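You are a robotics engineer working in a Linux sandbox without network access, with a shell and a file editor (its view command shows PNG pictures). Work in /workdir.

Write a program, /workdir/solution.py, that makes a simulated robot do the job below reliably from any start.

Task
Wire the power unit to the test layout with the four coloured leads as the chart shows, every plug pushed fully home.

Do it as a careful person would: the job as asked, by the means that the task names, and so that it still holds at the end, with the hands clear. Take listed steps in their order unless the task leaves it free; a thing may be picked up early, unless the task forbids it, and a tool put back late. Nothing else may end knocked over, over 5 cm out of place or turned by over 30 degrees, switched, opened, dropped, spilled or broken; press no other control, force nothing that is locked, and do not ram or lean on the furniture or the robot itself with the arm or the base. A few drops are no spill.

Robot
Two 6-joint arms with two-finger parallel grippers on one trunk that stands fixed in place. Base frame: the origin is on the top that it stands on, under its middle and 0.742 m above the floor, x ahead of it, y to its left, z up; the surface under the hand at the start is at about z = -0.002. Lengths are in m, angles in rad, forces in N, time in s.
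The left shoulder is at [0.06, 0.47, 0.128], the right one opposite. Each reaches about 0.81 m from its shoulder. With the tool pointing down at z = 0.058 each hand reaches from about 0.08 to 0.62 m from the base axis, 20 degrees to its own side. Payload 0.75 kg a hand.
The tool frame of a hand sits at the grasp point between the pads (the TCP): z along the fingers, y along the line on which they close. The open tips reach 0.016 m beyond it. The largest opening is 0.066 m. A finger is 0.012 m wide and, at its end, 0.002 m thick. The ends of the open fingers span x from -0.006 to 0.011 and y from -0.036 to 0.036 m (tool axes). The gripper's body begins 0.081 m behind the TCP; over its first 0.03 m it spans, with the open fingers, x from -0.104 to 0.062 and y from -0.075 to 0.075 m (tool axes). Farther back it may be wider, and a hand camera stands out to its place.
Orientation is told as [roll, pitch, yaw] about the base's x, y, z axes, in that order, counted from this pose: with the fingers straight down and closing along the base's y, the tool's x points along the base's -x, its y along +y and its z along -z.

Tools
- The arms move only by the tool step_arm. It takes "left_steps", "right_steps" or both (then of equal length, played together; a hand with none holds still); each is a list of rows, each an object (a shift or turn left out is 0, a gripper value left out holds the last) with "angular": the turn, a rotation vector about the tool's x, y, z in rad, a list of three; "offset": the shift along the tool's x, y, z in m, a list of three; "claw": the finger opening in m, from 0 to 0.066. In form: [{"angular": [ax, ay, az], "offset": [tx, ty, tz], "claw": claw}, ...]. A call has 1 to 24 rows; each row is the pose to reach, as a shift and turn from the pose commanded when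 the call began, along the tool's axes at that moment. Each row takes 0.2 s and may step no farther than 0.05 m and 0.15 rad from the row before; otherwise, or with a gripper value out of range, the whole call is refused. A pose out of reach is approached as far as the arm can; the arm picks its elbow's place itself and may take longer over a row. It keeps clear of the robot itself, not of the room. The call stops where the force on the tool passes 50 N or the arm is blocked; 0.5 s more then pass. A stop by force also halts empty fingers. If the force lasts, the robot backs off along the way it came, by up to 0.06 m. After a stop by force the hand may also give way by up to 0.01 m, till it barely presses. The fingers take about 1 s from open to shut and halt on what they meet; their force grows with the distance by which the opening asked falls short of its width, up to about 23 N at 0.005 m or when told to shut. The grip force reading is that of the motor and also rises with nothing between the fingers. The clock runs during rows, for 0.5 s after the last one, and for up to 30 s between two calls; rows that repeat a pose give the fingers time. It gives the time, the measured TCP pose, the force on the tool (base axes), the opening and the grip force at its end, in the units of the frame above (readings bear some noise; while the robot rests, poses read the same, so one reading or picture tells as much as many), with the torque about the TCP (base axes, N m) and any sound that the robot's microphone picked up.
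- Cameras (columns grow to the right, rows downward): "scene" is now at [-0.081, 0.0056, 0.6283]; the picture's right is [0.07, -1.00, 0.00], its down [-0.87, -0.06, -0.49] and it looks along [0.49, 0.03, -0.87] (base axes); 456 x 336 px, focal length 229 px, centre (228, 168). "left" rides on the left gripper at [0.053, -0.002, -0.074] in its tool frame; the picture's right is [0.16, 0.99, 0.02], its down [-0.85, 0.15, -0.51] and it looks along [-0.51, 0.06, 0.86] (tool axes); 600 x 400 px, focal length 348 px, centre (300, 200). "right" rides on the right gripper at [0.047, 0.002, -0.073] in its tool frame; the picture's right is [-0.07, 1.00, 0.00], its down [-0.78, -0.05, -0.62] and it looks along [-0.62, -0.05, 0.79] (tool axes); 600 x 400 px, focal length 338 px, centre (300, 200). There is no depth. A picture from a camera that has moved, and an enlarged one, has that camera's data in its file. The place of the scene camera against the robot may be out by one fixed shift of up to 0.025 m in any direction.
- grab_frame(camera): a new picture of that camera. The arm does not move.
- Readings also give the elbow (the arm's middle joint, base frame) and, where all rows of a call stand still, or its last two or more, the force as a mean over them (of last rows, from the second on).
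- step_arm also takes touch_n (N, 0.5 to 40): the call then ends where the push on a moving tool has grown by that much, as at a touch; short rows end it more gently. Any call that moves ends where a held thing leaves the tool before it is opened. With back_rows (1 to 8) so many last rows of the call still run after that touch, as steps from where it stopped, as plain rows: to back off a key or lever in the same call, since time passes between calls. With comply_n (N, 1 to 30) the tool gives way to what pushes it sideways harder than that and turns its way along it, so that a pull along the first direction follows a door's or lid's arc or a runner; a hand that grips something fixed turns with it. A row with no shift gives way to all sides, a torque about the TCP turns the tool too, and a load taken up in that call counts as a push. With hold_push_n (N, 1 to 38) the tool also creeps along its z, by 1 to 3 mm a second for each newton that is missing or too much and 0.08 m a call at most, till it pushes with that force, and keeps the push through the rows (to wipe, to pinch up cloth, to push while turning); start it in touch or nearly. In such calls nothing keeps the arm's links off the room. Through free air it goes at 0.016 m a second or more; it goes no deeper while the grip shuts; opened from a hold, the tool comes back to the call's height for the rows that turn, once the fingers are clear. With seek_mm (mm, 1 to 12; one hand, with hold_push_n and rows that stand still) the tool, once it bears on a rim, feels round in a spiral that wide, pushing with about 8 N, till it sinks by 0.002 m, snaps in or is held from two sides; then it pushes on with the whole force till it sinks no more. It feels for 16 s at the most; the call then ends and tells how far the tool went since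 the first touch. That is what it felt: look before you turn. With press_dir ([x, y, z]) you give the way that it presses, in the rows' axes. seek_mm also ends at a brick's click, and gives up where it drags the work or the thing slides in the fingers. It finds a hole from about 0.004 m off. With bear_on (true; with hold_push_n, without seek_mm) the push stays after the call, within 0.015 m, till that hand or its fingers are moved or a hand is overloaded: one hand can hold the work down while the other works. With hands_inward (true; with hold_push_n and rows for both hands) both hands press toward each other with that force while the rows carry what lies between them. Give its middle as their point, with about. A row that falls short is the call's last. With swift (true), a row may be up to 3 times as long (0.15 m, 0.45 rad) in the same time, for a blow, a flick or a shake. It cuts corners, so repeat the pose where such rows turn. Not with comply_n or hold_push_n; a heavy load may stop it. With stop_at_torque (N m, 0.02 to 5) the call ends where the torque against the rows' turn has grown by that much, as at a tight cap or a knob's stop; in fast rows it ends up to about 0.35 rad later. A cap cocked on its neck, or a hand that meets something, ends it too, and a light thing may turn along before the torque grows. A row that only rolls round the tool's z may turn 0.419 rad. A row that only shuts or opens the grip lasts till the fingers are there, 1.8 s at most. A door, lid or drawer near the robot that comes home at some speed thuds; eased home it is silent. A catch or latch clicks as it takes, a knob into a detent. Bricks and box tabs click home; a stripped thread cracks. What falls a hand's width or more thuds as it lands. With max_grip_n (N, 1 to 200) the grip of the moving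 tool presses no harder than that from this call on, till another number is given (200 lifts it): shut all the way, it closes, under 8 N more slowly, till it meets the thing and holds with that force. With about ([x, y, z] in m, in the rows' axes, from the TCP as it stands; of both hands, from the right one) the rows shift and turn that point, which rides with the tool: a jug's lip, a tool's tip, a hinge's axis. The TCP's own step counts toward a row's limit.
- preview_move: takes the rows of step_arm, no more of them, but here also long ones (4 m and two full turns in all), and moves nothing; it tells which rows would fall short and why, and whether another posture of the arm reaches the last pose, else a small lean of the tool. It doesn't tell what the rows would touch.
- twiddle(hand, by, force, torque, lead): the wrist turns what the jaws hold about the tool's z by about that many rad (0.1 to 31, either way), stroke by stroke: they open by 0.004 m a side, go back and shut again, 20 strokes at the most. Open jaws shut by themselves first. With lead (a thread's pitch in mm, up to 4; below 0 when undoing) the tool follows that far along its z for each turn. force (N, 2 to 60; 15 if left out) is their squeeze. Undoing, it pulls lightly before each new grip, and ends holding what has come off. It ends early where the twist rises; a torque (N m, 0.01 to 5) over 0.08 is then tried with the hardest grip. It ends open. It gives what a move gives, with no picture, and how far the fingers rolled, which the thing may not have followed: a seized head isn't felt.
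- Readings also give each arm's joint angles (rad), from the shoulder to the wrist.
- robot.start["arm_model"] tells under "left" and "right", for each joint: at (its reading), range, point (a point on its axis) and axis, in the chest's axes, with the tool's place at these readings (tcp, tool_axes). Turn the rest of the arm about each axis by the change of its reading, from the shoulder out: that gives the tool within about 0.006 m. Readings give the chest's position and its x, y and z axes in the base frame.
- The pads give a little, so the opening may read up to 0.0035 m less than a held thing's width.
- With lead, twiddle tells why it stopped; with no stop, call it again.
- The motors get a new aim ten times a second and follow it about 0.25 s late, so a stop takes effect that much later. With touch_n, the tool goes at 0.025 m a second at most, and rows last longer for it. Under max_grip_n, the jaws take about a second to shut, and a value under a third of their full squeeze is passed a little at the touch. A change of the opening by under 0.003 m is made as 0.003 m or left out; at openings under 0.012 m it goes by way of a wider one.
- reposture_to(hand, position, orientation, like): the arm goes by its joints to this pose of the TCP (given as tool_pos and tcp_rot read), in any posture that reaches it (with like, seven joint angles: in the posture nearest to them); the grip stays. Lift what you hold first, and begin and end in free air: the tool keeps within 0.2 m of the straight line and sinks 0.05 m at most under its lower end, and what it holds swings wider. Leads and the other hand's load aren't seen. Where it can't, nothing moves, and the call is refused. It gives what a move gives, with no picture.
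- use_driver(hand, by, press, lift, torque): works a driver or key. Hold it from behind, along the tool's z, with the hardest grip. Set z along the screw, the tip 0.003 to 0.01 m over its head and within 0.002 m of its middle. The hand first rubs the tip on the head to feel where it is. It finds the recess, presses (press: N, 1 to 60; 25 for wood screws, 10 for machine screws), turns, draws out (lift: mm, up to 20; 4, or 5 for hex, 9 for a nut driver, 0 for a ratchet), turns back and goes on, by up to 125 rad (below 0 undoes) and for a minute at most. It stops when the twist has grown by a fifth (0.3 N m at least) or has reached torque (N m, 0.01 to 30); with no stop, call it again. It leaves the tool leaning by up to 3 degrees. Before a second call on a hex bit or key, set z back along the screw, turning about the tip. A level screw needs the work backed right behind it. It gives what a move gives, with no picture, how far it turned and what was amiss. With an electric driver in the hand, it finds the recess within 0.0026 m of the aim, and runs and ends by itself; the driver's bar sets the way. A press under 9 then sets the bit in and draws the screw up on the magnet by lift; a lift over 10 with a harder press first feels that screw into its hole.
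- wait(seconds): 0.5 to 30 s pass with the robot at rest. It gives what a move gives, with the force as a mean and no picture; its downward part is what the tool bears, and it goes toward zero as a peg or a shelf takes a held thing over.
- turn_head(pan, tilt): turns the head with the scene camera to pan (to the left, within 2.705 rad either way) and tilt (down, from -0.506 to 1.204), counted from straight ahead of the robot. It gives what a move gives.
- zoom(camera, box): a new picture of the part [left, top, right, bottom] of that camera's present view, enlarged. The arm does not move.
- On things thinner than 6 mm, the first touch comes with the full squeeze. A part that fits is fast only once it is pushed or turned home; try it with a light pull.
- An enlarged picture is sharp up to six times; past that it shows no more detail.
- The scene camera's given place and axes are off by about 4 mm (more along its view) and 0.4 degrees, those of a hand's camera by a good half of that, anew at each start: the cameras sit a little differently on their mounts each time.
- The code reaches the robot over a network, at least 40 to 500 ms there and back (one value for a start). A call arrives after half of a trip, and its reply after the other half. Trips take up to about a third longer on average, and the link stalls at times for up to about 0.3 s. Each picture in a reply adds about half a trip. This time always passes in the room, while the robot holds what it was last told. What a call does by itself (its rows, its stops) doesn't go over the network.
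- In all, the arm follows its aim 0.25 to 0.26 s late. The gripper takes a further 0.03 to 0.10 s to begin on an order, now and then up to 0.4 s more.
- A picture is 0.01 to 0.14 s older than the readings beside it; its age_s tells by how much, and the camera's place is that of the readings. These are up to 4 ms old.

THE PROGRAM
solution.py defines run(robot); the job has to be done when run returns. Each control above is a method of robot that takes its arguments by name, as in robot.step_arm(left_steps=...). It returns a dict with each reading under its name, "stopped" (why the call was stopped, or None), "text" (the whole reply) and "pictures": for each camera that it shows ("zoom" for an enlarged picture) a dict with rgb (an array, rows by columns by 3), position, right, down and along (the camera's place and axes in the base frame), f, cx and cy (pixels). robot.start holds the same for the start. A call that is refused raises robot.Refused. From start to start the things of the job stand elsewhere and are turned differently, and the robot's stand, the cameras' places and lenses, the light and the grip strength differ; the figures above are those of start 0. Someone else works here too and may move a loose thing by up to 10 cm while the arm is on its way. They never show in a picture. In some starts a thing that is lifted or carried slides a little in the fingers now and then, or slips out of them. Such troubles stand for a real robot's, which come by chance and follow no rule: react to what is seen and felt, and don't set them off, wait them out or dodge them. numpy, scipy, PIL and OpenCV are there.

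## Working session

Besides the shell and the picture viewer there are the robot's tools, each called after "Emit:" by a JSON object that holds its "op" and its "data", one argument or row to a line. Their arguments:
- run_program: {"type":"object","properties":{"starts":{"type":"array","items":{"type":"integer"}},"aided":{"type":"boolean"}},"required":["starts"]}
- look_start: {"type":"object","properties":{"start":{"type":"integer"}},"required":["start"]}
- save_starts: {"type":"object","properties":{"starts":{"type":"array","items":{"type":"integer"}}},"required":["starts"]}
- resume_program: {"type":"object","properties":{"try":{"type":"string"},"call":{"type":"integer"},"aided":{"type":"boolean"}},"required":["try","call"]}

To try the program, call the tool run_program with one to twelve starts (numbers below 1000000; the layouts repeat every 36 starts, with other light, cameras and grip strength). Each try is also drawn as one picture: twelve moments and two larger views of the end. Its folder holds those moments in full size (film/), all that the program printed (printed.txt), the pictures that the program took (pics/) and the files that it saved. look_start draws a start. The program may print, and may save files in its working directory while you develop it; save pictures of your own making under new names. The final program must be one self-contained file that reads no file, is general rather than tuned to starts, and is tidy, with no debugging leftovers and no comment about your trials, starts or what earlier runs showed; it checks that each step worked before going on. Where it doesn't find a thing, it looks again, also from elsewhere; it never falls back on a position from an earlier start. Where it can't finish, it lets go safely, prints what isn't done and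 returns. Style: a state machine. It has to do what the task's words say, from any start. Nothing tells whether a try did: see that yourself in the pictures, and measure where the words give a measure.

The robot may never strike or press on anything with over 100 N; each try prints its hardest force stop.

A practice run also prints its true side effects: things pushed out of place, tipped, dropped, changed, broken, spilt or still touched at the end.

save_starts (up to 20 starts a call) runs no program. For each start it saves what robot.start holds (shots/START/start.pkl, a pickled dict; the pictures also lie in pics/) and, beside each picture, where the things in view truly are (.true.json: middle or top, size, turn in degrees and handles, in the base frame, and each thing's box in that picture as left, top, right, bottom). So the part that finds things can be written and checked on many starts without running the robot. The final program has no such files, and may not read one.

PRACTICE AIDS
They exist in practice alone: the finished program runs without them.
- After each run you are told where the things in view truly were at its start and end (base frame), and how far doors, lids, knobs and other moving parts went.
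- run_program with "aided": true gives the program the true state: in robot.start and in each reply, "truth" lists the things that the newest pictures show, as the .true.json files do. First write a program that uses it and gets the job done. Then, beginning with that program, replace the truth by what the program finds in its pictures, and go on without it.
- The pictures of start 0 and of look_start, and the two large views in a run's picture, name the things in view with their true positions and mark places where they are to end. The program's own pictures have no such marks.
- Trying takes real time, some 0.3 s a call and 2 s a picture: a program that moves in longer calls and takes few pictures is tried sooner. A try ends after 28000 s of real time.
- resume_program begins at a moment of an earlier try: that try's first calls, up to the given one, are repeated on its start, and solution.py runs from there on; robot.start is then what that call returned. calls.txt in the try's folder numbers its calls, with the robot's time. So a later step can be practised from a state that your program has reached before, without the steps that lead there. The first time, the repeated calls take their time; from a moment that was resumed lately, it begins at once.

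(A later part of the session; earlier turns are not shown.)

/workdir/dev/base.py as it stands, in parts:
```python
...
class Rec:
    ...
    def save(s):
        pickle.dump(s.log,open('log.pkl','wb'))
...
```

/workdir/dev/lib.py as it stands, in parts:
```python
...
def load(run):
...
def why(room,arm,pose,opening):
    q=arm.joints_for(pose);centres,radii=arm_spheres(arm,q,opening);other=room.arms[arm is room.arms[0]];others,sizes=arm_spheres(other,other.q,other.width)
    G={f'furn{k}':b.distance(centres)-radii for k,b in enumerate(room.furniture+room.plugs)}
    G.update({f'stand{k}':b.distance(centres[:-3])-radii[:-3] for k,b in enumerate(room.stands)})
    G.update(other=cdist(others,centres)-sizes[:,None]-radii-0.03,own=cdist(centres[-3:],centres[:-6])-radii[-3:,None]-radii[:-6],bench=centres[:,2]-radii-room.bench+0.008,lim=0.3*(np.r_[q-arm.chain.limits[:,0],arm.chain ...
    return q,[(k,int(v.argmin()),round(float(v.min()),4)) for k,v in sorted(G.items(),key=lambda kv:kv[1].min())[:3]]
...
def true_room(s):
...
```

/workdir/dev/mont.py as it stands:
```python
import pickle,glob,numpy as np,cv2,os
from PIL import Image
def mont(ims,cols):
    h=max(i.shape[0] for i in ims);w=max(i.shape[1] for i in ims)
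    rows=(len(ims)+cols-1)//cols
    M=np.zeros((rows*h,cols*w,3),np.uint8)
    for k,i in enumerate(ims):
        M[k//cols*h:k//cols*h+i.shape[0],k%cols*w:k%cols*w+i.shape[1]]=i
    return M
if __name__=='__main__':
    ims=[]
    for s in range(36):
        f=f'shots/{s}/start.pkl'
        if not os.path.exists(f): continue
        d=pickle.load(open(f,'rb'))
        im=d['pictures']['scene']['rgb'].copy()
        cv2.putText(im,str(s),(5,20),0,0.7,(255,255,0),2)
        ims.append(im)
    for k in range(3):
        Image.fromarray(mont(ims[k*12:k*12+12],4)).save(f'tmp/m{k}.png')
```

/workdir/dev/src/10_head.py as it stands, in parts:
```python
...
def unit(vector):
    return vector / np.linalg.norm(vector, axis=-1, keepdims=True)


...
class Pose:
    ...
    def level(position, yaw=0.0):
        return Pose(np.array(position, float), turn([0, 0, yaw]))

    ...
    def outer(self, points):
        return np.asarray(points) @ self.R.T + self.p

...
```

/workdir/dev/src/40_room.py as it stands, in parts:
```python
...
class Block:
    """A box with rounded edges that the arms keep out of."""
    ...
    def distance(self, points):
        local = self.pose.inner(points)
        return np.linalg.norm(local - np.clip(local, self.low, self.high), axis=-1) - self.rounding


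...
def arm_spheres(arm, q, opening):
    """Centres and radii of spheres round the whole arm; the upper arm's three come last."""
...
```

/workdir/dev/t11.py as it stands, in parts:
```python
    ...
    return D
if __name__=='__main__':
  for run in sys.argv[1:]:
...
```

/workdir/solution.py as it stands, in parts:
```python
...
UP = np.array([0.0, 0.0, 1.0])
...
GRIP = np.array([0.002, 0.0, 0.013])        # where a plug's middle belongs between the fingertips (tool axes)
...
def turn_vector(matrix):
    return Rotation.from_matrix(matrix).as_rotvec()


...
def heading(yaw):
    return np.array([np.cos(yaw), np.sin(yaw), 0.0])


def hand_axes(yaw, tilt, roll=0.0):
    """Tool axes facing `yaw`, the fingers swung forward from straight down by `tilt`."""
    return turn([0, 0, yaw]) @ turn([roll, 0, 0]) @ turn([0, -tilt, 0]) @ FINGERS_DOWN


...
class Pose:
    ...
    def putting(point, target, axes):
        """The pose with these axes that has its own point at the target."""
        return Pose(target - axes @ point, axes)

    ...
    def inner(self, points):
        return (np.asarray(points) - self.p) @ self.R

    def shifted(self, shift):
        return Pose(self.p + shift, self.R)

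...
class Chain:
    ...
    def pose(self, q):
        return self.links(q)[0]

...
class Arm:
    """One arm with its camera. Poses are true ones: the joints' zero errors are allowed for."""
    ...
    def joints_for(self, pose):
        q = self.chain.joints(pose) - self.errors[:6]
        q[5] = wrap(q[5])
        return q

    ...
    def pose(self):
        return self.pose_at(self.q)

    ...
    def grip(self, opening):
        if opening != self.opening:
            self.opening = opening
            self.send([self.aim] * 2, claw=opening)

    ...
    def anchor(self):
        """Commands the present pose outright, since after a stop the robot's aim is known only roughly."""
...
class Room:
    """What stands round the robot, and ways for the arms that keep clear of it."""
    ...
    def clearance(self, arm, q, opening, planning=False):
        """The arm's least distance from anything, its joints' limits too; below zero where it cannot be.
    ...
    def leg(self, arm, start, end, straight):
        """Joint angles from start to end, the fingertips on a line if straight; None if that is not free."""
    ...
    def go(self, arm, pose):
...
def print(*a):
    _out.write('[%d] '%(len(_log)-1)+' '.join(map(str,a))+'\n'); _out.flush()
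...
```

```bash
cd /workdir && cat > dev/ps.sh <<'E'
# pushes: one line per push: depth/force by stage
for r in "$@"; do echo "--- $r"; grep -e ' push ' -e PUSHED /workdir/runs/$r/out.txt | sed 's/  */ /g; s/\[ /[/g; s/ \]/]/g; s/\.\([] ]\)/\1/g' | awk '/PUSHED/{print $1, s, $4; s=""; next}{gsub(/[][]/,""); s=s" |"$5","$6","$7" F"(-$8)","$9","$10 ($11?"*":"")}'; done
E
sh dev/ps.sh 017_start31 017_start35 017_start22
```

```text
--- 017_start31
[125]  |-1.9,0.3,1 F9,-6,3 |-1.9,0.3,1.1 F12,-6,3 |-1.8,0.3,1.1 F12,-5,1 |-1.5,0.1,1.1 F15,-6,1 |-1.2,0.1,1.2 F15,-3,0 |-1.1,0.2,1.2 F18,-6,2 |-0.4,0.4,1.2 F23,-10,5 |1,0.4,0.9 F24,-10,4 |3.7,0.5,1 F26,-12,4* |4.3,0.7,0.8 F32,-16,7* True
[174]  |1,0.1,0.6 F6,-3,3 |1.4,0.2,0.9 F8,-4,1 |2,-0,0.9 F10,-3,1 |2.3,-0.1,0.8 F11,-3,0 |2.6,0.1,0.8 F13,-2,-0 |3.3,-0.1,1 F16,-5,0 |6.3,0.1,0.9 F17,-5,1* |7.9,0.2,0.9 F20,-8,3* True
[224]  |1.5,0.2,1.1 F4,1,3 |1.8,0.3,1.1 F7,-1,5 |2.3,0.4,1.1 F9,-2,-2 |2.8,0.4,1.2 F11,-1,-1 |2.9,0.3,1.3 F12,-1,-2 |3.1,0.3,1.3 F13,-1,-3 |3.8,0.3,1.2 F17,-6,-0 |4.4,0.6,1.1 F19,-8,0 |8.2,0.5,1.3 F19,-8,1* |8.4,0.9,0.7 F25,-15,4* True
[335]  |1,-0.8,0.4 F4,-1,-2 |1.8,-0.6,0.3 F5,-1,-1 |2.7,-0.7,0.2 F8,-3,0 |4.2,-0.6,0.2 F12,-2,1 |4.7,-0.5,0.2 F14,-0,1 |7.7,-0.3,-0 F17,0,4 |10,-0.1,-0.9 F26,0,12* |13.2,-0.2,-2.6 F31,-0,8* True
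[390]  |0.2,-0.3,-1.1 F6,0,1 |0.2,-0.3,-1.1 F10,2,5 |0.3,-0.2,-1 F13,2,4 |0.3,-0.2,-1.1 F16,3,5 |2.9,-0.2,-0.8 F10,-0,-5 |4.6,-0.5,-1.2 F21,1,5 |5.4,-0.3,-2.4 F28,5,9 |6.2,-0.2,-3.1 F32,6,6 |9.2,-0.3,-3.7 F33,6,3 |13.2,-0.2,-4.3 F33,6,2 False
[448]  |2.5,-0.1,0.6 F8,1,4 |3.1,0.1,0.6 F11,1,4 |4,-0.2,0.6 F15,1,4 |5.6,-0.1,0.5 F17,3,4 |6.8,0.1,0.9 F17,1,-1 |8.6,0,0.9 F20,2,2* |9.5,-0,0.1 F30,6,11* True
--- 017_start35
[193]  |0.9,-0.1,0.6 F4,-1,-4 |1,-0.1,0.6 F4,0,-4 |1.6,-0.4,0.5 F5,1,-3 |2.4,0,0.3 F7,1,-2 |2.8,-0.1,0.4 F9,2,-3 |3.8,-0.1,0.4 F12,-1,0 |4.6,0.1,0.3 F15,-3,2 |7.6,0.3,0.3 F17,-3,3* |8.8,0.1,0.2 F24,-7,6* True
[246]  |1.9,-0.2,-0.8 F3,1,-2 |2.8,-0.5,-0.9 F5,-0,-2 |3.8,-0.1,-0.8 F7,0,-2 |4.3,-0,-0.9 F10,-0,-0 |4.9,-0.1,-0.8 F12,0,-0 |6.1,-0.1,-1.1 F17,-2,3 |8.5,-0.1,-1 F18,-3,3 |10.4,0.1,-1.2 F23,-6,5* |10.4,0.2,-1.4 F33,-7,9* True
[296]  |0.7,0,0.8 F6,-3,1 |1.5,0.1,1.2 F8,-3,2 |2.1,0.2,0.9 F11,-5,2 |2.9,0.2,1.1 F12,-2,0 |3,0.3,1.2 F13,-2,1 |3.6,0.4,1.1 F17,-6,3 |5.4,0.4,1.2 F17,-6,3 |7.8,0.5,0.7 F20,-9,2* |7.7,0.6,0.5 F27,-15,6* True
[346]  |-0.7,0.3,2.1 F8,-3,4 |-0.5,0.4,2 F8,-2,-0 |0.2,0.5,2.1 F10,-2,1 |0.4,0.6,2.1 F11,-1,-0 |0.9,0.5,2.1 F13,-1,0 |1.8,0.8,2 F18,-5,2 |5.5,0.7,1.9 F18,-5,2* |5.8,0.8,1.8 F25,-10,6* True
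[398]  |0.6,-0,0.9 F3,-0,0 |1,0.1,0.9 F5,-0,-1 |2,-0,1.1 F9,1,-1 |2.2,-0.1,1.1 F9,-1,-1 |2.3,-0.2,1.1 F11,-1,-0 |3,-0.3,0.8 F14,1,2 |5.2,-0.3,1.1 F17,2,4 |7.7,-0.6,0.8 F22,5,7* |7.7,-0.7,0.8 F30,7,11* True
[451]  |2.4,0.5,-0.1 F7,1,2 |3.2,0.6,-0.1 F9,-0,1 |3.6,0.5,-0.1 F12,-0,2 |4,0.3,-0 F14,-0,1 |4.1,0.3,-0.1 F15,1,1 |5.1,0.2,-0.3 F19,2,4 |9.2,0.3,-0.3 F20,1,4* |9.2,0.1,-0.7 F38,7,19* True
[502]  |1.5,0.6,0.6 F5,1,2 |2.5,0.5,0.4 F8,1,2 |3,0.2,0.6 F10,2,2 |3.1,0.2,0.6 F11,1,1 |3.6,0.3,0.4 F13,0,0 |4.1,0.3,0.4 F15,2,3 |7.2,0.1,0.6 F17,4,3 |8.5,0.2,0.4 F22,7,6* |8.4,-0.1,0.3 F29,11,10* True
[553]  |1.7,-0.1,0 F3,-1,-2 |3.4,0.2,0.1 F5,-2,-3 |3.9,-0,-0 F8,-0,0 |4.2,-0.1,0.1 F10,-1,-0 |4.5,-0.2,-0 F11,-2,-0 |5.6,-0.3,-0.1 F16,1,4 |9.2,-0.2,-0.2 F17,2,4* |9.8,-0.7,-0.4 F27,5,11* True
--- 017_start22
[120]  |1.6,0.7,0.4 F4,0,-1 |2.7,0.6,0.7 F6,1,-1 |3.4,0.5,0.5 F9,-0,-0 |4,0.8,0.5 F11,-1,1 |4,0.8,0.5 F12,-0,0 |4.3,0.9,0.5 F13,-1,1 |5.5,1,0.3 F17,-3,4 |9.4,0.9,0.6 F17,-4,2* |9.3,1,0.4 F24,-10,6* True
[172]  |1.8,0.6,0.5 F4,-0,-1 |2.5,0.6,0.6 F6,1,-2 |3,0.8,0.5 F7,0,-1 |3.8,0.9,0.6 F10,0,-1 |4.2,0.8,0.4 F13,-0,-0 |4.9,0.9,0.5 F15,-2,1 |7.5,0.9,0.4 F17,-3,3 |9.4,1,0.4 F22,-6,5* |9.3,1.2,0.2 F27,-9,6* True
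[229]  |2.9,0.6,-0.2 F4,3,7 |3.1,0.8,-0.1 F6,2,-1 |3.9,0.8,-0.1 F8,2,-2 |4.7,1.1,-0.1 F10,3,2 |4.9,1.3,-0 F13,-0,-4 |5,1.3,0 F14,-3,-2 |5.7,1.4,-0.1 F17,-5,0 |6.2,1.5,-0.2 F18,-8,1 |10,1.6,-0.3 F19,-8,1* |10.1,1.9,-0.3 F23,-12,3* True
[365]  |0.6,0.5,1.2 F4,-1,0 |1.4,0.2,1 F6,-1,-1 |2.5,0.4,1.3 F8,-0,-2 |2.6,0.5,1.3 F10,0,-1 |3.7,0.8,1.1 F12,1,2 |3.7,0.9,1.1 F14,-1,3 |4,0.9,1.1 F16,-4,1 |4.7,1,1 F17,-4,2 |8.3,0.9,0.8 F18,-5,1* |8.2,1.1,0.8 F24,-10,4* True
[456]  |1.3,0.6,1 F8,0,3 |1.8,0.8,0.7 F10,1,4 |2,0.9,0.8 F12,1,2 |2.7,0.8,1 F14,0,2 |3.3,1,0.8 F16,0,2 |5.5,0.6,0.9 F18,1,3 |7.8,1,0.9 F28,2,10* |7.9,1.2,0.6 F43,2,18* True
[510]  |1.5,0.6,0.8 F7,1,2 |3,0.6,0.7 F9,0,2 |3.4,0.6,0.8 F12,2,4 |3.8,0.7,0.8 F14,1,3 |4.4,0.7,1 F16,1,1 |6.9,0.7,0.9 F17,2,2 |8.8,0.7,0.8 F25,5,9* |8.8,0.9,0.6 F36,8,13* True
```

```bash
cd /workdir && cat > dev/e5.py <<'E'


def run(robot):
    import pickle
    arms=[Arm(robot,'left'),Arm(robot,'right')];room=Room(arms);room.furniture=[]
    for a in arms: a.anchor()
    for a in arms: room.go(a,a.parked)
    rng=np.random.default_rng(1);out=[]
    for arm in arms:
        room.go(arm,Pose(np.array([0.28,0.3*arm.side,0.15]),hand_axes(0,0)))
        n=0
        while n<450:
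            if n%150==0: arm.grip((0.027,0.066,0.012)[n//150])
            kind=rng.random()
            base=arm.chain.points[1]*[1,1,0] if kind<0.75 else np.zeros(3)
            d=heading(rng.uniform(-1.7,0.5)*arm.side) if kind<0.75 else heading(rng.uniform(-0.8,1.5)*arm.side)
            z=0.003 if rng.random()<0.6 else rng.uniform(0,0.25)
            R=hand_axes(rng.uniform(-np.pi,np.pi) if rng.random()<0.4 else rng.uniform(0,2.2)*arm.side,rng.choice([0.38,0.38,0.5,0.2,0,-0.25,-0.5]),rng.choice([0,0,0.11,-0.11,0.25,-0.25,0.42,-0.42]))
            line=[Pose.putting(GRIP,base+d*r+z*UP,R) for r in np.arange(0.34,0.02,-0.01)]
            c=[room.clearance(arm,arm.joints_for(p),arm.width) for p in line]
            ok=[k for k,v in enumerate(c) if v>0.008]
            if not ok: continue
            k0=ok[0]
            lim=lambda q:np.r_[q-arm.chain.limits[:,0],arm.chain.limits[:,1]-q].min()
            line=line[k0:]
            for k,p in enumerate(line):
                if lim(arm.joints_for(p))<0.01: line=line[:k];break
            if len(line)<4: continue
            q0=arm.joints_for(line[0].shifted(0.05*UP))
            path=room.leg(arm,arm.q,q0,False)
            if not path: continue
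            poses=[arm.chain.pose(q) for q in path[::-1][::3][::-1]]+[line[0],line[-1]]
            rows=[{"offset": arm.aim.inner(p.p).tolist(), "angular": turn_vector(arm.aim.R.T @ p.R).tolist()} for p in poses]
            try: r=robot.preview_move(**{arm.name+'_steps':rows})
            except robot.Refused as e: r={'text':'REFUSED '+str(e)}
            out.append((arm.name,arm.width,len(rows),line[0].p,line[-1].p,R,r))
            n+=1
        room.go(arm,arm.parked)
    pickle.dump(out,open('prev.pkl','wb'))
def note(*a): pass
E
cat dev/src/*.py dev/e5.py > solution.py
```

```text
(no output)
```

Emit:
{"op": "run_program", "data": {
  "starts": [0],
  "aided": true
}}

```text
start 0: the program ran to its end; ended at 227 s after 914 calls; force stops 0; side effects: none; picture: runs/018_start0/film.png
truly, at the start (base frame, m): red lead middle [0.217, -0.02, 0.002]; red plug middle [0.284, 0.25, 0.004], turned 62.0 degrees; red plug middle [0.215, -0.308, 0.004], turned 143.0 degrees; blue lead middle [0.238, 0.021, 0.0]; blue plug middle [0.168, 0.286, 0.004], turned 49.0 degrees; blue plug middle [0.288, -0.24, 0.004], turned 51.0 degrees; green lead middle [0.327, 0.135, 0.0]; green plug middle [0.307, 0.435, 0.004], turned -4.0 degrees; green plug middle [0.35, -0.165, 0.004], turned -175.0 degrees; yellow lead middle [0.21, 0.074, 0.001]; yellow plug middle [0.213, 0.37, 0.004], turned 47.0 degrees; yellow plug middle [0.16, -0.216, 0.004], turned 119.0 degrees; test layout chart middle [0.59, 0.073, 0.125], turned -86.0 degrees
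truly, at the end (base frame, m): red lead middle [0.217, -0.02, 0.002]; red plug middle [0.284, 0.25, 0.004], turned 62.0 degrees; red plug middle [0.215, -0.308, 0.004], turned 143.0 degrees; blue lead middle [0.238, 0.021, 0.0]; blue plug middle [0.168, 0.286, 0.004], turned 49.0 degrees; blue plug middle [0.288, -0.24, 0.004], turned 51.0 degrees; green lead middle [0.327, 0.135, 0.0]; green plug middle [0.307, 0.435, 0.004], turned -4.0 degrees; green plug middle [0.35, -0.165, 0.004], turned -175.0 degrees; yellow lead middle [0.21, 0.074, 0.001]; yellow plug middle [0.213, 0.37, 0.004], turned 47.0 degrees; yellow plug middle [0.16, -0.216, 0.004], turned 119.0 degrees; yellow model paint pot middle [0.618, -0.346, 0.02], turned -57.0 degrees; grey model paint pot middle [0.606, -0.219, 0.02], turned 86.0 degrees; brown model paint pot middle [0.647, -0.399, 0.02], turned -91.0 degrees; test layout chart middle [0.59, 0.073, 0.125], turned -86.0 degrees
```

```bash
cd /workdir/dev && python3 - <<'E'
import pickle,re,collections
out=pickle.load(open('../runs/018_start0/prev.pkl','rb'))
for o in out[:5]: print(o[0],o[2],o[3].round(3),o[4].round(3),o[-1])
print(collections.Counter(tuple(re.findall(r'row \d+: ([^;]*);',o[-1]['text']))[:2] for o in out).most_common(8))
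E
```

```text
left 12 [0.2   0.165 0.081] [0.066 0.445 0.081] {'stopped': None, 'text': 'left hand would fall short: row 8, 9, 10, 11, 12 (row 8: joint 6 at its end (1 is at the shoulder); short by 0.005 m and 1.169 rad; no clear posture reaches the last pose from here)', 'left hand would fall short': 'row 8, 9, 10, 11, 12 (row 8: joint 6 at its end (1 is at the shoulder); short by 0.005 m and 1.169 rad; no clear posture reaches the last pose from here)', 'truth': [{'name': 'red lead', 'centre': [0.217, -0.02, 0.002], 'corners': [[0.222, -0.288, 0.004], [0.222, -0.288, 0.004], [0.27, 0.233, 0.004], [0.27, 0.233, 0.004]], 'top_z': 0.004}, {'name': 'red plug', 'centre': [0.284, 0.25, 0.004], 'size': [0.013, 0.013, 0.047], 'yaw': 62.0, 'tilt': 90, 'foot_top_z': [-0.002, 0.011]}, {'name': 'red plug', 'centre': [0.215, -0.308, 0.004], 'size': [0.013, 0.013, 0.047], 'yaw': 143.0, 'tilt': 90, 'foot_top_z': [-0.002, 0.011]}, {'name': 'blue lead', 'centre': [0.238, 0.021, 0.0], 'corners': [[0.176, 0.266, 0.004], [0.291, -0.219, 0.004], [0.291, -0.219, 0.004], [0.176, 0.266, 0.004]], 'top_z': 0.004}, {'name': 'blue plug', 'centre': [0.168, 0.286, 0.004], 'size': [0.013, 0.013, 0.047], 'yaw': 49.0, 'tilt': 90, 'foot_top_z': [-0.002, 0.011]}, {'name': 'blue plug', 'centre': [0.288, -0.24, 0.004], 'size': [0.013, 0.013, 0.047], 'yaw': 51.0, 'tilt': 90, 'foot_top_z': [-0.002, 0.011]}, {'name': 'green lead', 'centre': [0.327, 0.135, 0.0], 'corners': [[0.308, 0.413, 0.004], [0.349, -0.143, 0.004], [0.349, -0.143, 0.004], [0.308, 0.413, 0.004]], 'top_z': 0.004}, {'name': 'green plug', 'centre': [0.307, 0.435, 0.004], 'size': [0.013, 0.013, 0.047], 'yaw': -4.0, 'tilt': 90, 'foot_top_z': [-0.002, 0.011]}, {'name': 'green plug', 'centre': [0.35, -0.165, 0.004], 'size': [0.013, 0.013, 0.047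], 'yaw': -175.0, 'tilt': 90, 'foot_top_z': [-0.002, 0.011]}, {'name': 'yellow lead', 'centre': [0.21, 0.074, 0.001], 'corners': [[0.168, -0.196, 0.004], [0.168, -0.196, 0.004], [0.216, 0.348, 0.004], [0.216, 0.348, 0.004]], 'top_z': 0.004}, {'name': 'yellow plug', 'centre': [0.213, 0.37, 0.004], 'size': [0.013, 0.013, 0.047], 'yaw': 47.0, 'tilt': 90, 'foot_top_z': [-0.002, 0.011]}, {'name': 'yellow plug', 'centre': [0.16, -0.216, 0.004], 'size': [0.013, 0.013, 0.047], 'yaw': 119.0, 'tilt': 90, 'foot_top_z': [-0.002, 0.011]}, {'name': 'yellow model paint pot', 'centre': [0.618, -0.346, 0.02], 'size': [0.037, 0.037, 0.044], 'yaw': -57.0, 'tilt': 0, 'foot_top_z': [-0.002, 0.042]}, {'name': 'test layout chart', 'centre': [0.59, 0.073, 0.125], 'size': [0.401, 0.181, 0.253], 'yaw': -86.0, 'tilt': 0, 'foot_top_z': [-0.002, 0.251]}, {'name': 'grey model paint pot', 'centre': [0.606, -0.219, 0.02], 'size': [0.037, 0.037, 0.044], 'yaw': 86.0, 'tilt': 0, 'foot_top_z': [-0.002, 0.042]}, {'name': 'brown model paint pot', 'centre': [0.647, -0.399, 0.02], 'size': [0.037, 0.037, 0.044], 'yaw': -91.0, 'tilt': 0, 'foot_top_z': [-0.002, 0.042]}], 'pictures': {}}
left 5 [0.387 0.358 0.165] [0.094 0.458 0.165] {'stopped': None, 'text': 'every row is in reach', 'every row is in reach': '', 'truth': [{'name': 'red lead', 'centre': [0.217, -0.02, 0.002], 'corners': [[0.222, -0.288, 0.004], [0.222, -0.288, 0.004], [0.27, 0.233, 0.004], [0.27, 0.233, 0.004]], 'top_z': 0.004}, {'name': 'red plug', 'centre': [0.284, 0.25, 0.004], 'size': [0.013, 0.013, 0.047], 'yaw': 62.0, 'tilt': 90, 'foot_top_z': [-0.002, 0.011]}, {'name': 'red plug', 'centre': [0.215, -0.308, 0.004], 'size': [0.013, 0.013, 0.047], 'yaw': 143.0, 'tilt': 90, 'foot_top_z': [-0.002, 0.011]}, {'name': 'blue lead', 'centre': [0.238,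 0.021, 0.0], 'corners': [[0.176, 0.266, 0.004], [0.291, -0.219, 0.004], [0.291, -0.219, 0.004], [0.176, 0.266, 0.004]], 'top_z': 0.004}, {'name': 'blue plug', 'centre': [0.168, 0.286, 0.004], 'size': [0.013, 0.013, 0.047], 'yaw': 49.0, 'tilt': 90, 'foot_top_z': [-0.002, 0.011]}, {'name': 'blue plug', 'centre': [0.288, -0.24, 0.004], 'size': [0.013, 0.013, 0.047], 'yaw': 51.0, 'tilt': 90, 'foot_top_z': [-0.002, 0.011]}, {'name': 'green lead', 'centre': [0.327, 0.135, 0.0], 'corners': [[0.308, 0.413, 0.004], [0.349, -0.143, 0.004], [0.349, -0.143, 0.004], [0.308, 0.413, 0.004]], 'top_z': 0.004}, {'name': 'green plug', 'centre': [0.307, 0.435, 0.004], 'size': [0.013, 0.013, 0.047], 'yaw': -4.0, 'tilt': 90, 'foot_top_z': [-0.002, 0.011]}, {'name': 'green plug', 'centre': [0.35, -0.165, 0.004], 'size': [0.013, 0.013, 0.047], 'yaw': -175.0, 'tilt': 90, 'foot_top_z': [-0.002, 0.011]}, {'name': 'yellow lead', 'centre': [0.21, 0.074, 0.001], 'corners': [[0.168, -0.196, 0.004], [0.168, -0.196, 0.004], [0.216, 0.348, 0.004], [0.216, 0.348, 0.004]], 'top_z': 0.004}, {'name': 'yellow plug', 'centre': [0.213, 0.37, 0.004], 'size': [0.013, 0.013, 0.047], 'yaw': 47.0, 'tilt': 90, 'foot_top_z': [-0.002, 0.011]}, {'name': 'yellow plug', 'centre': [0.16, -0.216, 0.004], 'size': [0.013, 0.013, 0.047], 'yaw': 119.0, 'tilt': 90, 'foot_top_z': [-0.002, 0.011]}, {'name': 'yellow model paint pot', 'centre': [0.618, -0.346, 0.02], 'size': [0.037, 0.037, 0.044], 'yaw': -57.0, 'tilt': 0, 'foot_top_z': [-0.002, 0.042]}, {'name': 'test layout chart', 'centre': [0.59, 0.073, 0.125], 'size': [0.401, 0.181, 0.253], 'yaw': -86.0, 'tilt': 0, 'foot_top_z': [-0.002, 0.251]}, {'name': 'grey model paint pot', 'centre': [0.606, -0.219, 0.02], 'size': [0.037, 0.037, 0.044], 'yaw': 86.0, 'tilt': 0, 'foot_top_z':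 [-0.002, 0.042]}, {'name': 'brown model paint pot', 'centre': [0.647, -0.399, 0.02], 'size': [0.037, 0.037, 0.044], 'yaw': -91.0, 'tilt': 0, 'foot_top_z': [-0.002, 0.042]}], 'pictures': {}}
left 7 [0.061 0.223 0.224] [0.059 0.433 0.224] {'stopped': None, 'text': 'left hand would fall short: row 5 (row 5: joint 5 at its end (1 is at the shoulder); short by 0.004 m and 0.017 rad; another posture of the arm reaches the last pose)', 'left hand would fall short': 'row 5 (row 5: joint 5 at its end (1 is at the shoulder); short by 0.004 m and 0.017 rad; another posture of the arm reaches the last pose)', 'truth': [{'name': 'red lead', 'centre': [0.217, -0.02, 0.002], 'corners': [[0.222, -0.288, 0.004], [0.222, -0.288, 0.004], [0.27, 0.233, 0.004], [0.27, 0.233, 0.004]], 'top_z': 0.004}, {'name': 'red plug', 'centre': [0.284, 0.25, 0.004], 'size': [0.013, 0.013, 0.047], 'yaw': 62.0, 'tilt': 90, 'foot_top_z': [-0.002, 0.011]}, {'name': 'red plug', 'centre': [0.215, -0.308, 0.004], 'size': [0.013, 0.013, 0.047], 'yaw': 143.0, 'tilt': 90, 'foot_top_z': [-0.002, 0.011]}, {'name': 'blue lead', 'centre': [0.238, 0.021, 0.0], 'corners': [[0.176, 0.266, 0.004], [0.291, -0.219, 0.004], [0.291, -0.219, 0.004], [0.176, 0.266, 0.004]], 'top_z': 0.004}, {'name': 'blue plug', 'centre': [0.168, 0.286, 0.004], 'size': [0.013, 0.013, 0.047], 'yaw': 49.0, 'tilt': 90, 'foot_top_z': [-0.002, 0.011]}, {'name': 'blue plug', 'centre': [0.288, -0.24, 0.004], 'size': [0.013, 0.013, 0.047], 'yaw': 51.0, 'tilt': 90, 'foot_top_z': [-0.002, 0.011]}, {'name': 'green lead', 'centre': [0.327, 0.135, 0.0], 'corners': [[0.308, 0.413, 0.004], [0.349, -0.143, 0.004], [0.349, -0.143, 0.004], [0.308, 0.413, 0.004]], 'top_z': 0.004}, {'name': 'green plug', 'centre': [0.307, 0.435, 0.004], 'size': [0.013, 0.013, 0.047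], 'yaw': -4.0, 'tilt': 90, 'foot_top_z': [-0.002, 0.011]}, {'name': 'green plug', 'centre': [0.35, -0.165, 0.004], 'size': [0.013, 0.013, 0.047], 'yaw': -175.0, 'tilt': 90, 'foot_top_z': [-0.002, 0.011]}, {'name': 'yellow lead', 'centre': [0.21, 0.074, 0.001], 'corners': [[0.168, -0.196, 0.004], [0.168, -0.196, 0.004], [0.216, 0.348, 0.004], [0.216, 0.348, 0.004]], 'top_z': 0.004}, {'name': 'yellow plug', 'centre': [0.213, 0.37, 0.004], 'size': [0.013, 0.013, 0.047], 'yaw': 47.0, 'tilt': 90, 'foot_top_z': [-0.002, 0.011]}, {'name': 'yellow plug', 'centre': [0.16, -0.216, 0.004], 'size': [0.013, 0.013, 0.047], 'yaw': 119.0, 'tilt': 90, 'foot_top_z': [-0.002, 0.011]}, {'name': 'yellow model paint pot', 'centre': [0.618, -0.346, 0.02], 'size': [0.037, 0.037, 0.044], 'yaw': -57.0, 'tilt': 0, 'foot_top_z': [-0.002, 0.042]}, {'name': 'test layout chart', 'centre': [0.59, 0.073, 0.125], 'size': [0.401, 0.181, 0.253], 'yaw': -86.0, 'tilt': 0, 'foot_top_z': [-0.002, 0.251]}, {'name': 'grey model paint pot', 'centre': [0.606, -0.219, 0.02], 'size': [0.037, 0.037, 0.044], 'yaw': 86.0, 'tilt': 0, 'foot_top_z': [-0.002, 0.042]}, {'name': 'brown model paint pot', 'centre': [0.647, -0.399, 0.02], 'size': [0.037, 0.037, 0.044], 'yaw': -91.0, 'tilt': 0, 'foot_top_z': [-0.002, 0.042]}], 'pictures': {}}
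left 6 [0.35  0.29  0.048] [0.09  0.458 0.048] {'stopped': None, 'text': "left hand would fall short: row 6 (row 6: the arm would meet the robot's body; short by 0.117 m and 0.0 rad; no clear posture reaches the last pose from here)", 'left hand would fall short': "row 6 (row 6: the arm would meet the robot's body; short by 0.117 m and 0.0 rad; no clear posture reaches the last pose from here)", 'truth': [{'name': 'red lead', 'centre': [0.217, -0.02, 0.002], 'corners': [[0.222, -0.288, 0.004], [0.222, -0.288, 0.004], [0.27, 0.233, 0.004], [0.27, 0.233, 0.004]], 'top_z': 0.004}, {'name': 'red plug', 'centre': [0.284, 0.25, 0.004], 'size': [0.013, 0.013, 0.047], 'yaw': 62.0, 'tilt': 90, 'foot_top_z': [-0.002, 0.011]}, {'name': 'red plug', 'centre': [0.215, -0.308, 0.004], 'size': [0.013, 0.013, 0.047], 'yaw': 143.0, 'tilt': 90, 'foot_top_z': [-0.002, 0.011]}, {'name': 'blue lead', 'centre': [0.238, 0.021, 0.0], 'corners': [[0.176, 0.266, 0.004], [0.291, -0.219, 0.004], [0.291, -0.219, 0.004], [0.176, 0.266, 0.004]], 'top_z': 0.004}, {'name': 'blue plug', 'centre': [0.168, 0.286, 0.004], 'size': [0.013, 0.013, 0.047], 'yaw': 49.0, 'tilt': 90, 'foot_top_z': [-0.002, 0.011]}, {'name': 'blue plug', 'centre': [0.288, -0.24, 0.004], 'size': [0.013, 0.013, 0.047], 'yaw': 51.0, 'tilt': 90, 'foot_top_z': [-0.002, 0.011]}, {'name': 'green lead', 'centre': [0.327, 0.135, 0.0], 'corners': [[0.308, 0.413, 0.004], [0.349, -0.143, 0.004], [0.349, -0.143, 0.004], [0.308, 0.413, 0.004]], 'top_z': 0.004}, {'name': 'green plug', 'centre': [0.307, 0.435, 0.004], 'size': [0.013, 0.013, 0.047], 'yaw': -4.0, 'tilt': 90, 'foot_top_z': [-0.002, 0.011]}, {'name': 'green plug', 'centre': [0.35, -0.165, 0.004], 'size': [0.013, 0.013, 0.047], 'yaw': -175.0, 'tilt': 90, 'foot_top_z': [-0.002, 0.011]},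 {'name': 'yellow lead', 'centre': [0.21, 0.074, 0.001], 'corners': [[0.168, -0.196, 0.004], [0.168, -0.196, 0.004], [0.216, 0.348, 0.004], [0.216, 0.348, 0.004]], 'top_z': 0.004}, {'name': 'yellow plug', 'centre': [0.213, 0.37, 0.004], 'size': [0.013, 0.013, 0.047], 'yaw': 47.0, 'tilt': 90, 'foot_top_z': [-0.002, 0.011]}, {'name': 'yellow plug', 'centre': [0.16, -0.216, 0.004], 'size': [0.013, 0.013, 0.047], 'yaw': 119.0, 'tilt': 90, 'foot_top_z': [-0.002, 0.011]}, {'name': 'yellow model paint pot', 'centre': [0.618, -0.346, 0.02], 'size': [0.037, 0.037, 0.044], 'yaw': -57.0, 'tilt': 0, 'foot_top_z': [-0.002, 0.042]}, {'name': 'test layout chart', 'centre': [0.59, 0.073, 0.125], 'size': [0.401, 0.181, 0.253], 'yaw': -86.0, 'tilt': 0, 'foot_top_z': [-0.002, 0.251]}, {'name': 'grey model paint pot', 'centre': [0.606, -0.219, 0.02], 'size': [0.037, 0.037, 0.044], 'yaw': 86.0, 'tilt': 0, 'foot_top_z': [-0.002, 0.042]}, {'name': 'brown model paint pot', 'centre': [0.647, -0.399, 0.02], 'size': [0.037, 0.037, 0.044], 'yaw': -91.0, 'tilt': 0, 'foot_top_z': [-0.002, 0.042]}], 'pictures': {}}
left 4 [0.332 0.27  0.118] [0.083 0.455 0.118] {'stopped': None, 'text': "left hand would fall short: row 4 (row 4: the arm would meet the robot's body; short by 0.059 m and 0.0 rad; no clear posture reaches the last pose from here)", 'left hand would fall short': "row 4 (row 4: the arm would meet the robot's body; short by 0.059 m and 0.0 rad; no clear posture reaches the last pose from here)", 'truth': [{'name': 'red lead', 'centre': [0.217, -0.02, 0.002], 'corners': [[0.222, -0.288, 0.004], [0.222, -0.288, 0.004], [0.27, 0.233, 0.004], [0.27, 0.233, 0.004]], 'top_z': 0.004}, {'name': 'red plug', 'centre': [0.284, 0.25, 0.004], 'size': [0.013, 0.013, 0.047], 'yaw': 62.0, 'tilt': 90, 'foot_top_z':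 [-0.002, 0.011]}, {'name': 'red plug', 'centre': [0.215, -0.308, 0.004], 'size': [0.013, 0.013, 0.047], 'yaw': 143.0, 'tilt': 90, 'foot_top_z': [-0.002, 0.011]}, {'name': 'blue lead', 'centre': [0.238, 0.021, 0.0], 'corners': [[0.176, 0.266, 0.004], [0.291, -0.219, 0.004], [0.291, -0.219, 0.004], [0.176, 0.266, 0.004]], 'top_z': 0.004}, {'name': 'blue plug', 'centre': [0.168, 0.286, 0.004], 'size': [0.013, 0.013, 0.047], 'yaw': 49.0, 'tilt': 90, 'foot_top_z': [-0.002, 0.011]}, {'name': 'blue plug', 'centre': [0.288, -0.24, 0.004], 'size': [0.013, 0.013, 0.047], 'yaw': 51.0, 'tilt': 90, 'foot_top_z': [-0.002, 0.011]}, {'name': 'green lead', 'centre': [0.327, 0.135, 0.0], 'corners': [[0.308, 0.413, 0.004], [0.349, -0.143, 0.004], [0.349, -0.143, 0.004], [0.308, 0.413, 0.004]], 'top_z': 0.004}, {'name': 'green plug', 'centre': [0.307, 0.435, 0.004], 'size': [0.013, 0.013, 0.047], 'yaw': -4.0, 'tilt': 90, 'foot_top_z': [-0.002, 0.011]}, {'name': 'green plug', 'centre': [0.35, -0.165, 0.004], 'size': [0.013, 0.013, 0.047], 'yaw': -175.0, 'tilt': 90, 'foot_top_z': [-0.002, 0.011]}, {'name': 'yellow lead', 'centre': [0.21, 0.074, 0.001], 'corners': [[0.168, -0.196, 0.004], [0.168, -0.196, 0.004], [0.216, 0.348, 0.004], [0.216, 0.348, 0.004]], 'top_z': 0.004}, {'name': 'yellow plug', 'centre': [0.213, 0.37, 0.004], 'size': [0.013, 0.013, 0.047], 'yaw': 47.0, 'tilt': 90, 'foot_top_z': [-0.002, 0.011]}, {'name': 'yellow plug', 'centre': [0.16, -0.216, 0.004], 'size': [0.013, 0.013, 0.047], 'yaw': 119.0, 'tilt': 90, 'foot_top_z': [-0.002, 0.011]}, {'name': 'yellow model paint pot', 'centre': [0.618, -0.346, 0.02], 'size': [0.037, 0.037, 0.044], 'yaw': -57.0, 'tilt': 0, 'foot_top_z': [-0.002, 0.042]}, {'name': 'test layout chart', 'centre': [0.59, 0.073, 0.125], 'size': [0.401, 0.181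, 0.253], 'yaw': -86.0, 'tilt': 0, 'foot_top_z': [-0.002, 0.251]}, {'name': 'grey model paint pot', 'centre': [0.606, -0.219, 0.02], 'size': [0.037, 0.037, 0.044], 'yaw': 86.0, 'tilt': 0, 'foot_top_z': [-0.002, 0.042]}, {'name': 'brown model paint pot', 'centre': [0.647, -0.399, 0.02], 'size': [0.037, 0.037, 0.044], 'yaw': -91.0, 'tilt': 0, 'foot_top_z': [-0.002, 0.042]}], 'pictures': {}}
[(("the arm would meet the robot's body",), 513), ((), 271), (('joint 6 at its end (1 is at the shoulder)',), 87), (('joint 5 at its end (1 is at the shoulder)',), 14), (("the arm can't take that pose from this posture",), 11), (('the arm is stretched',), 4)]
```

```bash
cd /workdir/dev && cat > t15.py <<'E'
from lib import *
import re,collections
out=pickle.load(open('../runs/018_start0/prev.pkl','rb'))
arms,panels,room=true_room(0);room.furniture=[];room.bench=-1
A={a.name:a for a in arms}
B=[];F=[]
for h,w,n,p0,p1,R,r in out:
    m=re.search(r"short: row (\d+) \(row \d+: the arm would meet the robot's body; short by ([\d.]+) m",r['text'])
    if m and int(m[1])==n: B.append((h,w,Pose(p1+unit(p0-p1)*float(m[2]),R)))
    elif r['text'].startswith('every'): F.append((h,w,Pose(p1,R)))
if __name__=='__main__':
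    D=collections.defaultdict(list)
    for h,w,p in B:
        q,y=why(room,A[h],p,w);y=[v for v in y if v[0]!='lim']
        D[y[0][0][:6].replace('stand2','stand1'),y[0][1]].append(y[0][2]*1000)
    for k,v in sorted(D.items()): print(k,len(v),np.percentile(v,[0,20,50,80,100]).round(0))
    print(len(F), sorted(round([v for v in why(room,A[h],p,w)[1] if v[0]!='lim'][0][2]*1000) for h,w,p in F)[:20])
    print(arms[0].chain.limits.T)
E
python3 t15.py
```

```text
('own', 62) 1 [25. 25. 25. 25. 25.]
('stand0', 0) 1 [6. 6. 6. 6. 6.]
('stand0', 2) 2 [6. 7. 7. 7. 8.]
('stand0', 12) 1 [-26. -26. -26. -26. -26.]
('stand0', 15) 1 [-23. -23. -23. -23. -23.]
('stand0', 16) 2 [-22. -21. -19. -18. -16.]
('stand0', 18) 3 [-37. -36. -34. -20. -11.]
('stand0', 19) 1 [-43. -43. -43. -43. -43.]
('stand0', 20) 12 [-78. -69. -58. -36. -17.]
('stand0', 21) 12 [-78. -66. -55. -31. -20.]
('stand0', 22) 3 [-80. -79. -77. -72. -69.]
('stand0', 23) 4 [-83. -80. -77. -70. -60.]
('stand0', 24) 9 [-72. -66. -41. -31. -18.]
('stand0', 25) 15 [-71. -56. -42. -34.  -9.]
('stand0', 26) 13 [-93. -87. -76. -70. -63.]
('stand0', 27) 5 [-62. -57. -42. -26. -18.]
('stand1', 0) 41 [-26. -17.  -8.  15.  35.]
('stand1', 1) 31 [-20. -17. -13.   5.  12.]
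('stand1', 2) 31 [-26. -19. -14.  22.  35.]
('stand1', 3) 41 [-27. -17.  -6.  13.  33.]
('stand1', 4) 5 [-1.  3. 10. 22. 30.]
('stand1', 5) 6 [ 2.  4. 10. 20. 26.]
('stand1', 6) 9 [-14.  -4.  26.  30.  33.]
('stand1', 7) 3 [-1.  8. 21. 27. 31.]
('stand1', 8) 7 [-16.  -9.  10.  23.  31.]
('stand1', 9) 10 [-1.  2. 25. 32. 33.]
('stand1', 10) 4 [-18. -16.  -6.   3.   5.]
('stand1', 11) 4 [-13. -10.   8.  25.  29.]
('stand1', 12) 3 [13. 14. 16. 20. 22.]
('stand1', 13) 8 [ 6. 17. 25. 33. 35.]
('stand1', 14) 7 [ 6. 14. 19. 27. 34.]
('stand1', 15) 5 [-15.   4.  23.  27.  33.]
('stand1', 16) 22 [-9.  7. 18. 25. 36.]
('stand1', 17) 18 [-15.   6.  18.  26.  30.]
('stand1', 18) 11 [ 3.  8. 17. 21. 34.]
('stand1', 19) 15 [ 2.  4. 17. 24. 30.]
('stand1', 20) 35 [-16.   2.   8.  17.  31.]
('stand1', 21) 36 [-19.  -3.   8.  19.  28.]
('stand1', 24) 24 [-23. -12.  -1.  14.  24.]
('stand1', 25) 50 [-39. -16.   1.  13.  24.]
271 [-73, -72, -71, -70, -69, -68, -68, -68, -67, -66, -65, -64, -62, -61, -60, -60, -59, -56, -56, -54]
[[-3.0543 -1.8151  0.0349 -3.0543 -1.8326 -3.0543]
 [ 3.0543  1.2217  3.1067  3.0543  2.1991  3.0543]]
```

```bash
cd /workdir/dev && cat > t16.py <<'E'
from t15 import *
S=[]
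for h,w,p in B:
    a=A[h];c,r=arm_spheres(a,a.joints_for(p),w)
    if np.linalg.norm(p.p[:2]-a.chain.points[1][:2])<0.3: S.append(((c[:-3]-a.chain.points[1]*[1,1,0])*[1,a.side,1],r[:-3]))
C=np.array([s[0] for s in S]);Rr=np.array([s[1] for s in S]);O=Pose.level([0,0,0])
def gaps(v):
    g=[Block(O,(-0.2,-abs(b[1]),-1),(b[0],abs(b[1]),b[2]),b[3]).distance(C)-Rr for b in v.reshape(-1,4)]
    return np.min(g,axis=(0,2))
for v0 in ([0.05,0.05,0.08,0.04],[0.05,0.05,0.02,0.04,0.01,0.01,0.1,0.07],[0.06,0.06,0.07,0.02,0.03,0.03,0.15,0.03]):
    s=least_squares(gaps,v0,loss='soft_l1',f_scale=0.003)
    print(s.x.round(3),np.percentile(gaps(s.x)*1000,[0,5,20,50,80,95,100]).round(0))
# map of boundary fingertips
im=np.full((600,1200,3),255,np.uint8)
for h,w,p in B:
    a=A[h];c,r=arm_spheres(a,a.joints_for(p),w);c=c[:-7]*[1,a.side,1];r=r[:-7]
    for cc,rr in zip(c,r):
        k=np.searchsorted([0.03,0.07,0.13],cc[2])
        if cc[2]<0.22 and cc[0]<0.2: cv2.circle(im,(int(k*300+100+cc[0]*1000),int(560-cc[1]*1000+20)),max(1,int(rr*1000)),(0,0,0),-1)
for k in range(4):
    for x,y in((0,0),(60,470)): cv2.circle(im,(k*300+100+x,580-y),4,(255,0,0),-1)
Image.fromarray(im).save('../tmp/m.png')
E
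python3 t16.py
```

```text
[ 0.011 -0.004  0.032  0.11 ] [-40. -20. -10.  -0.   8.  25.  45.]
[ 0.044  0.033  0.036  0.074  0.032 -0.034  0.19  -0.007] [-31. -12.  -6.  -0.   5.  10.  27.]
[ 0.048 -0.035  0.036  0.071  0.039  0.056  0.178 -0.008] [-29. -13.  -6.  -0.   5.   9.  29.]
```

View /workdir/tmp/m.png

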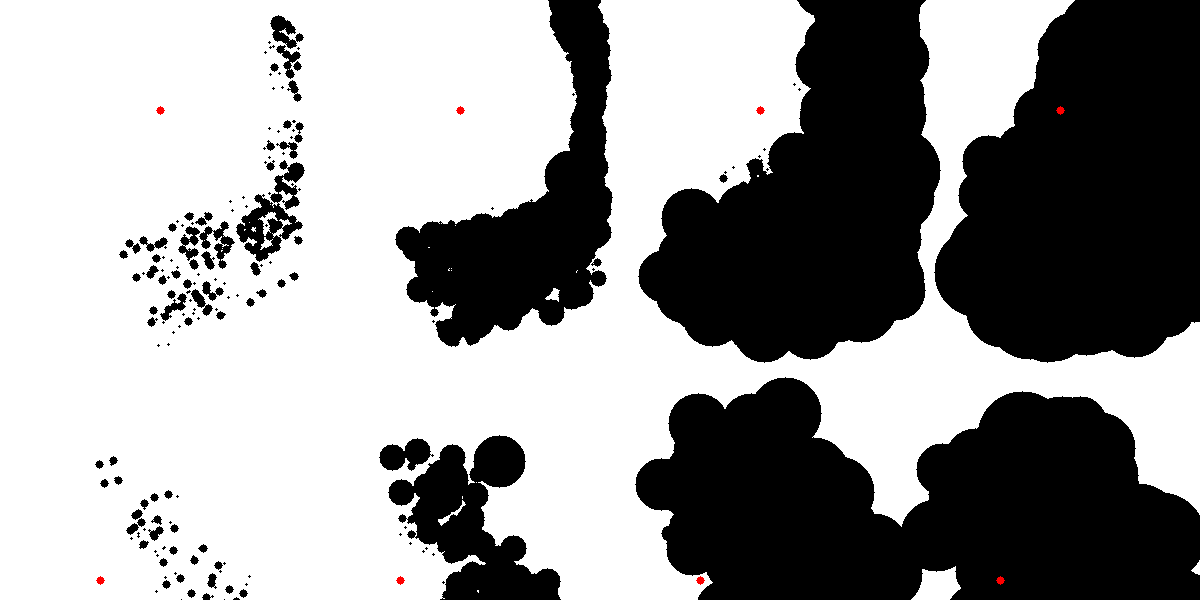

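```bash
cd /workdir/dev && cat > t16.py <<'E'
from t15 import *
S=[]
for h,w,p in B:
    a=A[h]
    if np.linalg.norm(p.p[:2]-a.chain.points[1][:2])<0.3:
        row=[]
        for ww in (w,0.066,0.0):
            c,r=arm_spheres(a,a.joints_for(p),ww);row.append((c[:-3]-a.chain.points[1]*[1,1,0])*[1,a.side,1])
        S.append((row,r[:-3],w))
C=np.array([s[0] for s in S]);Rr=np.array([s[1] for s in S]);O=Pose.level([0,0,0]);W=np.array([s[2] for s in S])
grp=np.array([0]*4+[1]*4+[2]*4+[3]*4+[4]*4+[5,5,6,6,7,8]+[9]*4)
def gaps(v,k):
    g=[Block(O,(-0.2,-abs(b[1]),-1),(b[0],abs(b[1]),b[2]),b[3]).distance(C[:,k])-Rr-v[:10][grp] for b in v[10:].reshape(-1,4)]
    return np.min(g,axis=(0,2))
for k in (0,1,2):
  for wt in (30,0.5):
    for v0 in ([0.09,0.09,0.02,0.02,0.06,0.06,0.09,0.02],):
        s=least_squares(lambda v:np.r_[gaps(v,k),v[:10]*wt],[0]*10+v0,loss='soft_l1',f_scale=0.003)
        g=gaps(s.x,k)*1000
        print(k,(s.x*1000).round(),np.percentile(g,[0,5,20,50,80,95,100]).round(0),[np.median(g[abs(W-w)<0.004]).round(1) for w in (0.012,0.027,0.066)])
E
python3 t16.py
```

```text
0 [ -0.   0.   0.   0.   0.  -0.   0.  -0.  -0.   0.  78.  75.  34.  26.   7.  -0.  29. 114.] [-39. -19. -10.  -0.   8.  24.  44.] [np.float64(0.7), np.float64(-0.5), np.float64(-0.7)]
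0 [ -8.   0.  13.   8.  -1.  -2.  -0. -11. -30.   0. 135. 137.  90. -21.  -5.   0.  53. 101.] [-27. -12.  -4.  -0.   7.  24.  43.] [np.float64(-0.3), np.float64(-0.3), np.float64(-0.3)]
1 [   0.    0.   -0.    0.   -0.    0.    0.   -0.   -0.    0.   70.  142.  204. -162.    2.   -0.   35.  107.] [-38. -19. -11.   0.  13.  26.  44.] [np.float64(-3.8), np.float64(-2.7), np.float64(8.5)]
1 [ 15.  -1.   8.   3.  -6.   3.   0.  -2. -15.   0. 151. 148.  84. -16.  -4.  -0.  59.  75.] [-31. -13.  -1.  -0.   1.  25.  43.] [np.float64(-0.1), np.float64(-0.1), np.float64(-0.1)]
2 [ -0.   0.   0.   0.  -0.   0.   0.  -0.  -0.   0.  61.  36.  34.  71. -39.   0. 103.  95.] [-39. -20. -10.  -0.  10.  21.  42.] [np.float64(-4.2), np.float64(-0.7), np.float64(6.8)]
2 [ -0.  -5.   1.  31.  27.  13.  -0.  -9. -19.   0. 113.  78.  16.   6.   1.  -0.  58.  92.] [-31. -16.  -9.  -0.  11.  26.  44.] [np.float64(-4.6), np.float64(-1.7), np.float64(7.1)]
```

```bash
cd /workdir/dev && cat > t16.py <<'E'
from t15 import *
S=[]
for h,w,p in B:
    a=A[h]
    if np.linalg.norm(p.p[:2]-a.chain.points[1][:2])<0.28:
        c,r=arm_spheres(a,a.joints_for(p),w)
        S.append(((c[:-3]-a.chain.points[1]*[1,1,0])*[1,a.side,1],r[:-3],w,a.side,(p.outer(GRIP)-a.chain.points[1]*[1,1,0])*[1,a.side,1]))
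C=np.array([s[0] for s in S]);Rr=np.array([s[1] for s in S]);O=Pose.level([0,0,0]);W=np.array([s[2] for s in S])
def gaps(v):
    g=[Block(O,(-0.2,-abs(b[1]),-1),(b[0],abs(b[1]),b[2]),abs(b[3])).distance(C)-Rr for b in v.reshape(-1,4)]
    return np.min(g,axis=(0,2))
rng=np.random.default_rng(0);res=[]
for t in range(25):
    v0=np.array([0.09,0.09,0.02,0.02,0.05,0.05,0.08,0.03,0.02,0.02,0.14,0.03])*rng.uniform(0.6,1.3,12)
    res.append(least_squares(gaps,v0,loss='soft_l1',f_scale=0.003,x_scale=0.01))
for s in sorted(res,key=lambda s:s.cost)[:3][::-1]:
    g=gaps(s.x)*1000
    print((s.x*1000).round(),np.percentile(g,[0,5,20,50,80,95,99,100]).round(0))
for k in np.argsort(-g)[:8]: print(S[k][2:],g[k].round())
E
python3 t16.py
```

```text
[ 64.  39.  51.  51.  29.  50.  53.  57.  27.  25. 183.  -0.] [-26. -12.  -6.  -0.   5.  10.  16.  21.]
[ 46.  81.  66.  24.  72.  41.  60.  41.  26.  25. 183.  -0.] [-25. -12.  -6.  -0.   4.  11.  17.  24.]
[ 96.  46.  73.  16.  69.  93. 100.   0.  16.  14. 174.  12.] [-24. -12.  -5.  -0.   4.  12.  17.  24.]
(0.0122, -1, array([0.0617, 0.033 , 0.1327])) 24.0
(0.0115, 1, array([ 0.0199, -0.0598,  0.181 ])) 20.0
(0.0122, -1, array([ 0.0396, -0.0613,  0.1271])) 20.0
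(0.0115, 1, array([0.095 , 0.0022, 0.1663])) 18.0
(0.027, -1, array([-0.0115, -0.1255,  0.0451])) 17.0
(0.027, 1, array([0.0586, 0.007 , 0.1667])) 17.0
(0.0659, 1, array([ 0.1211, -0.0797,  0.0734])) 16.0
(0.0115, 1, array([ 0.0327, -0.0503,  0.1818])) 16.0
```

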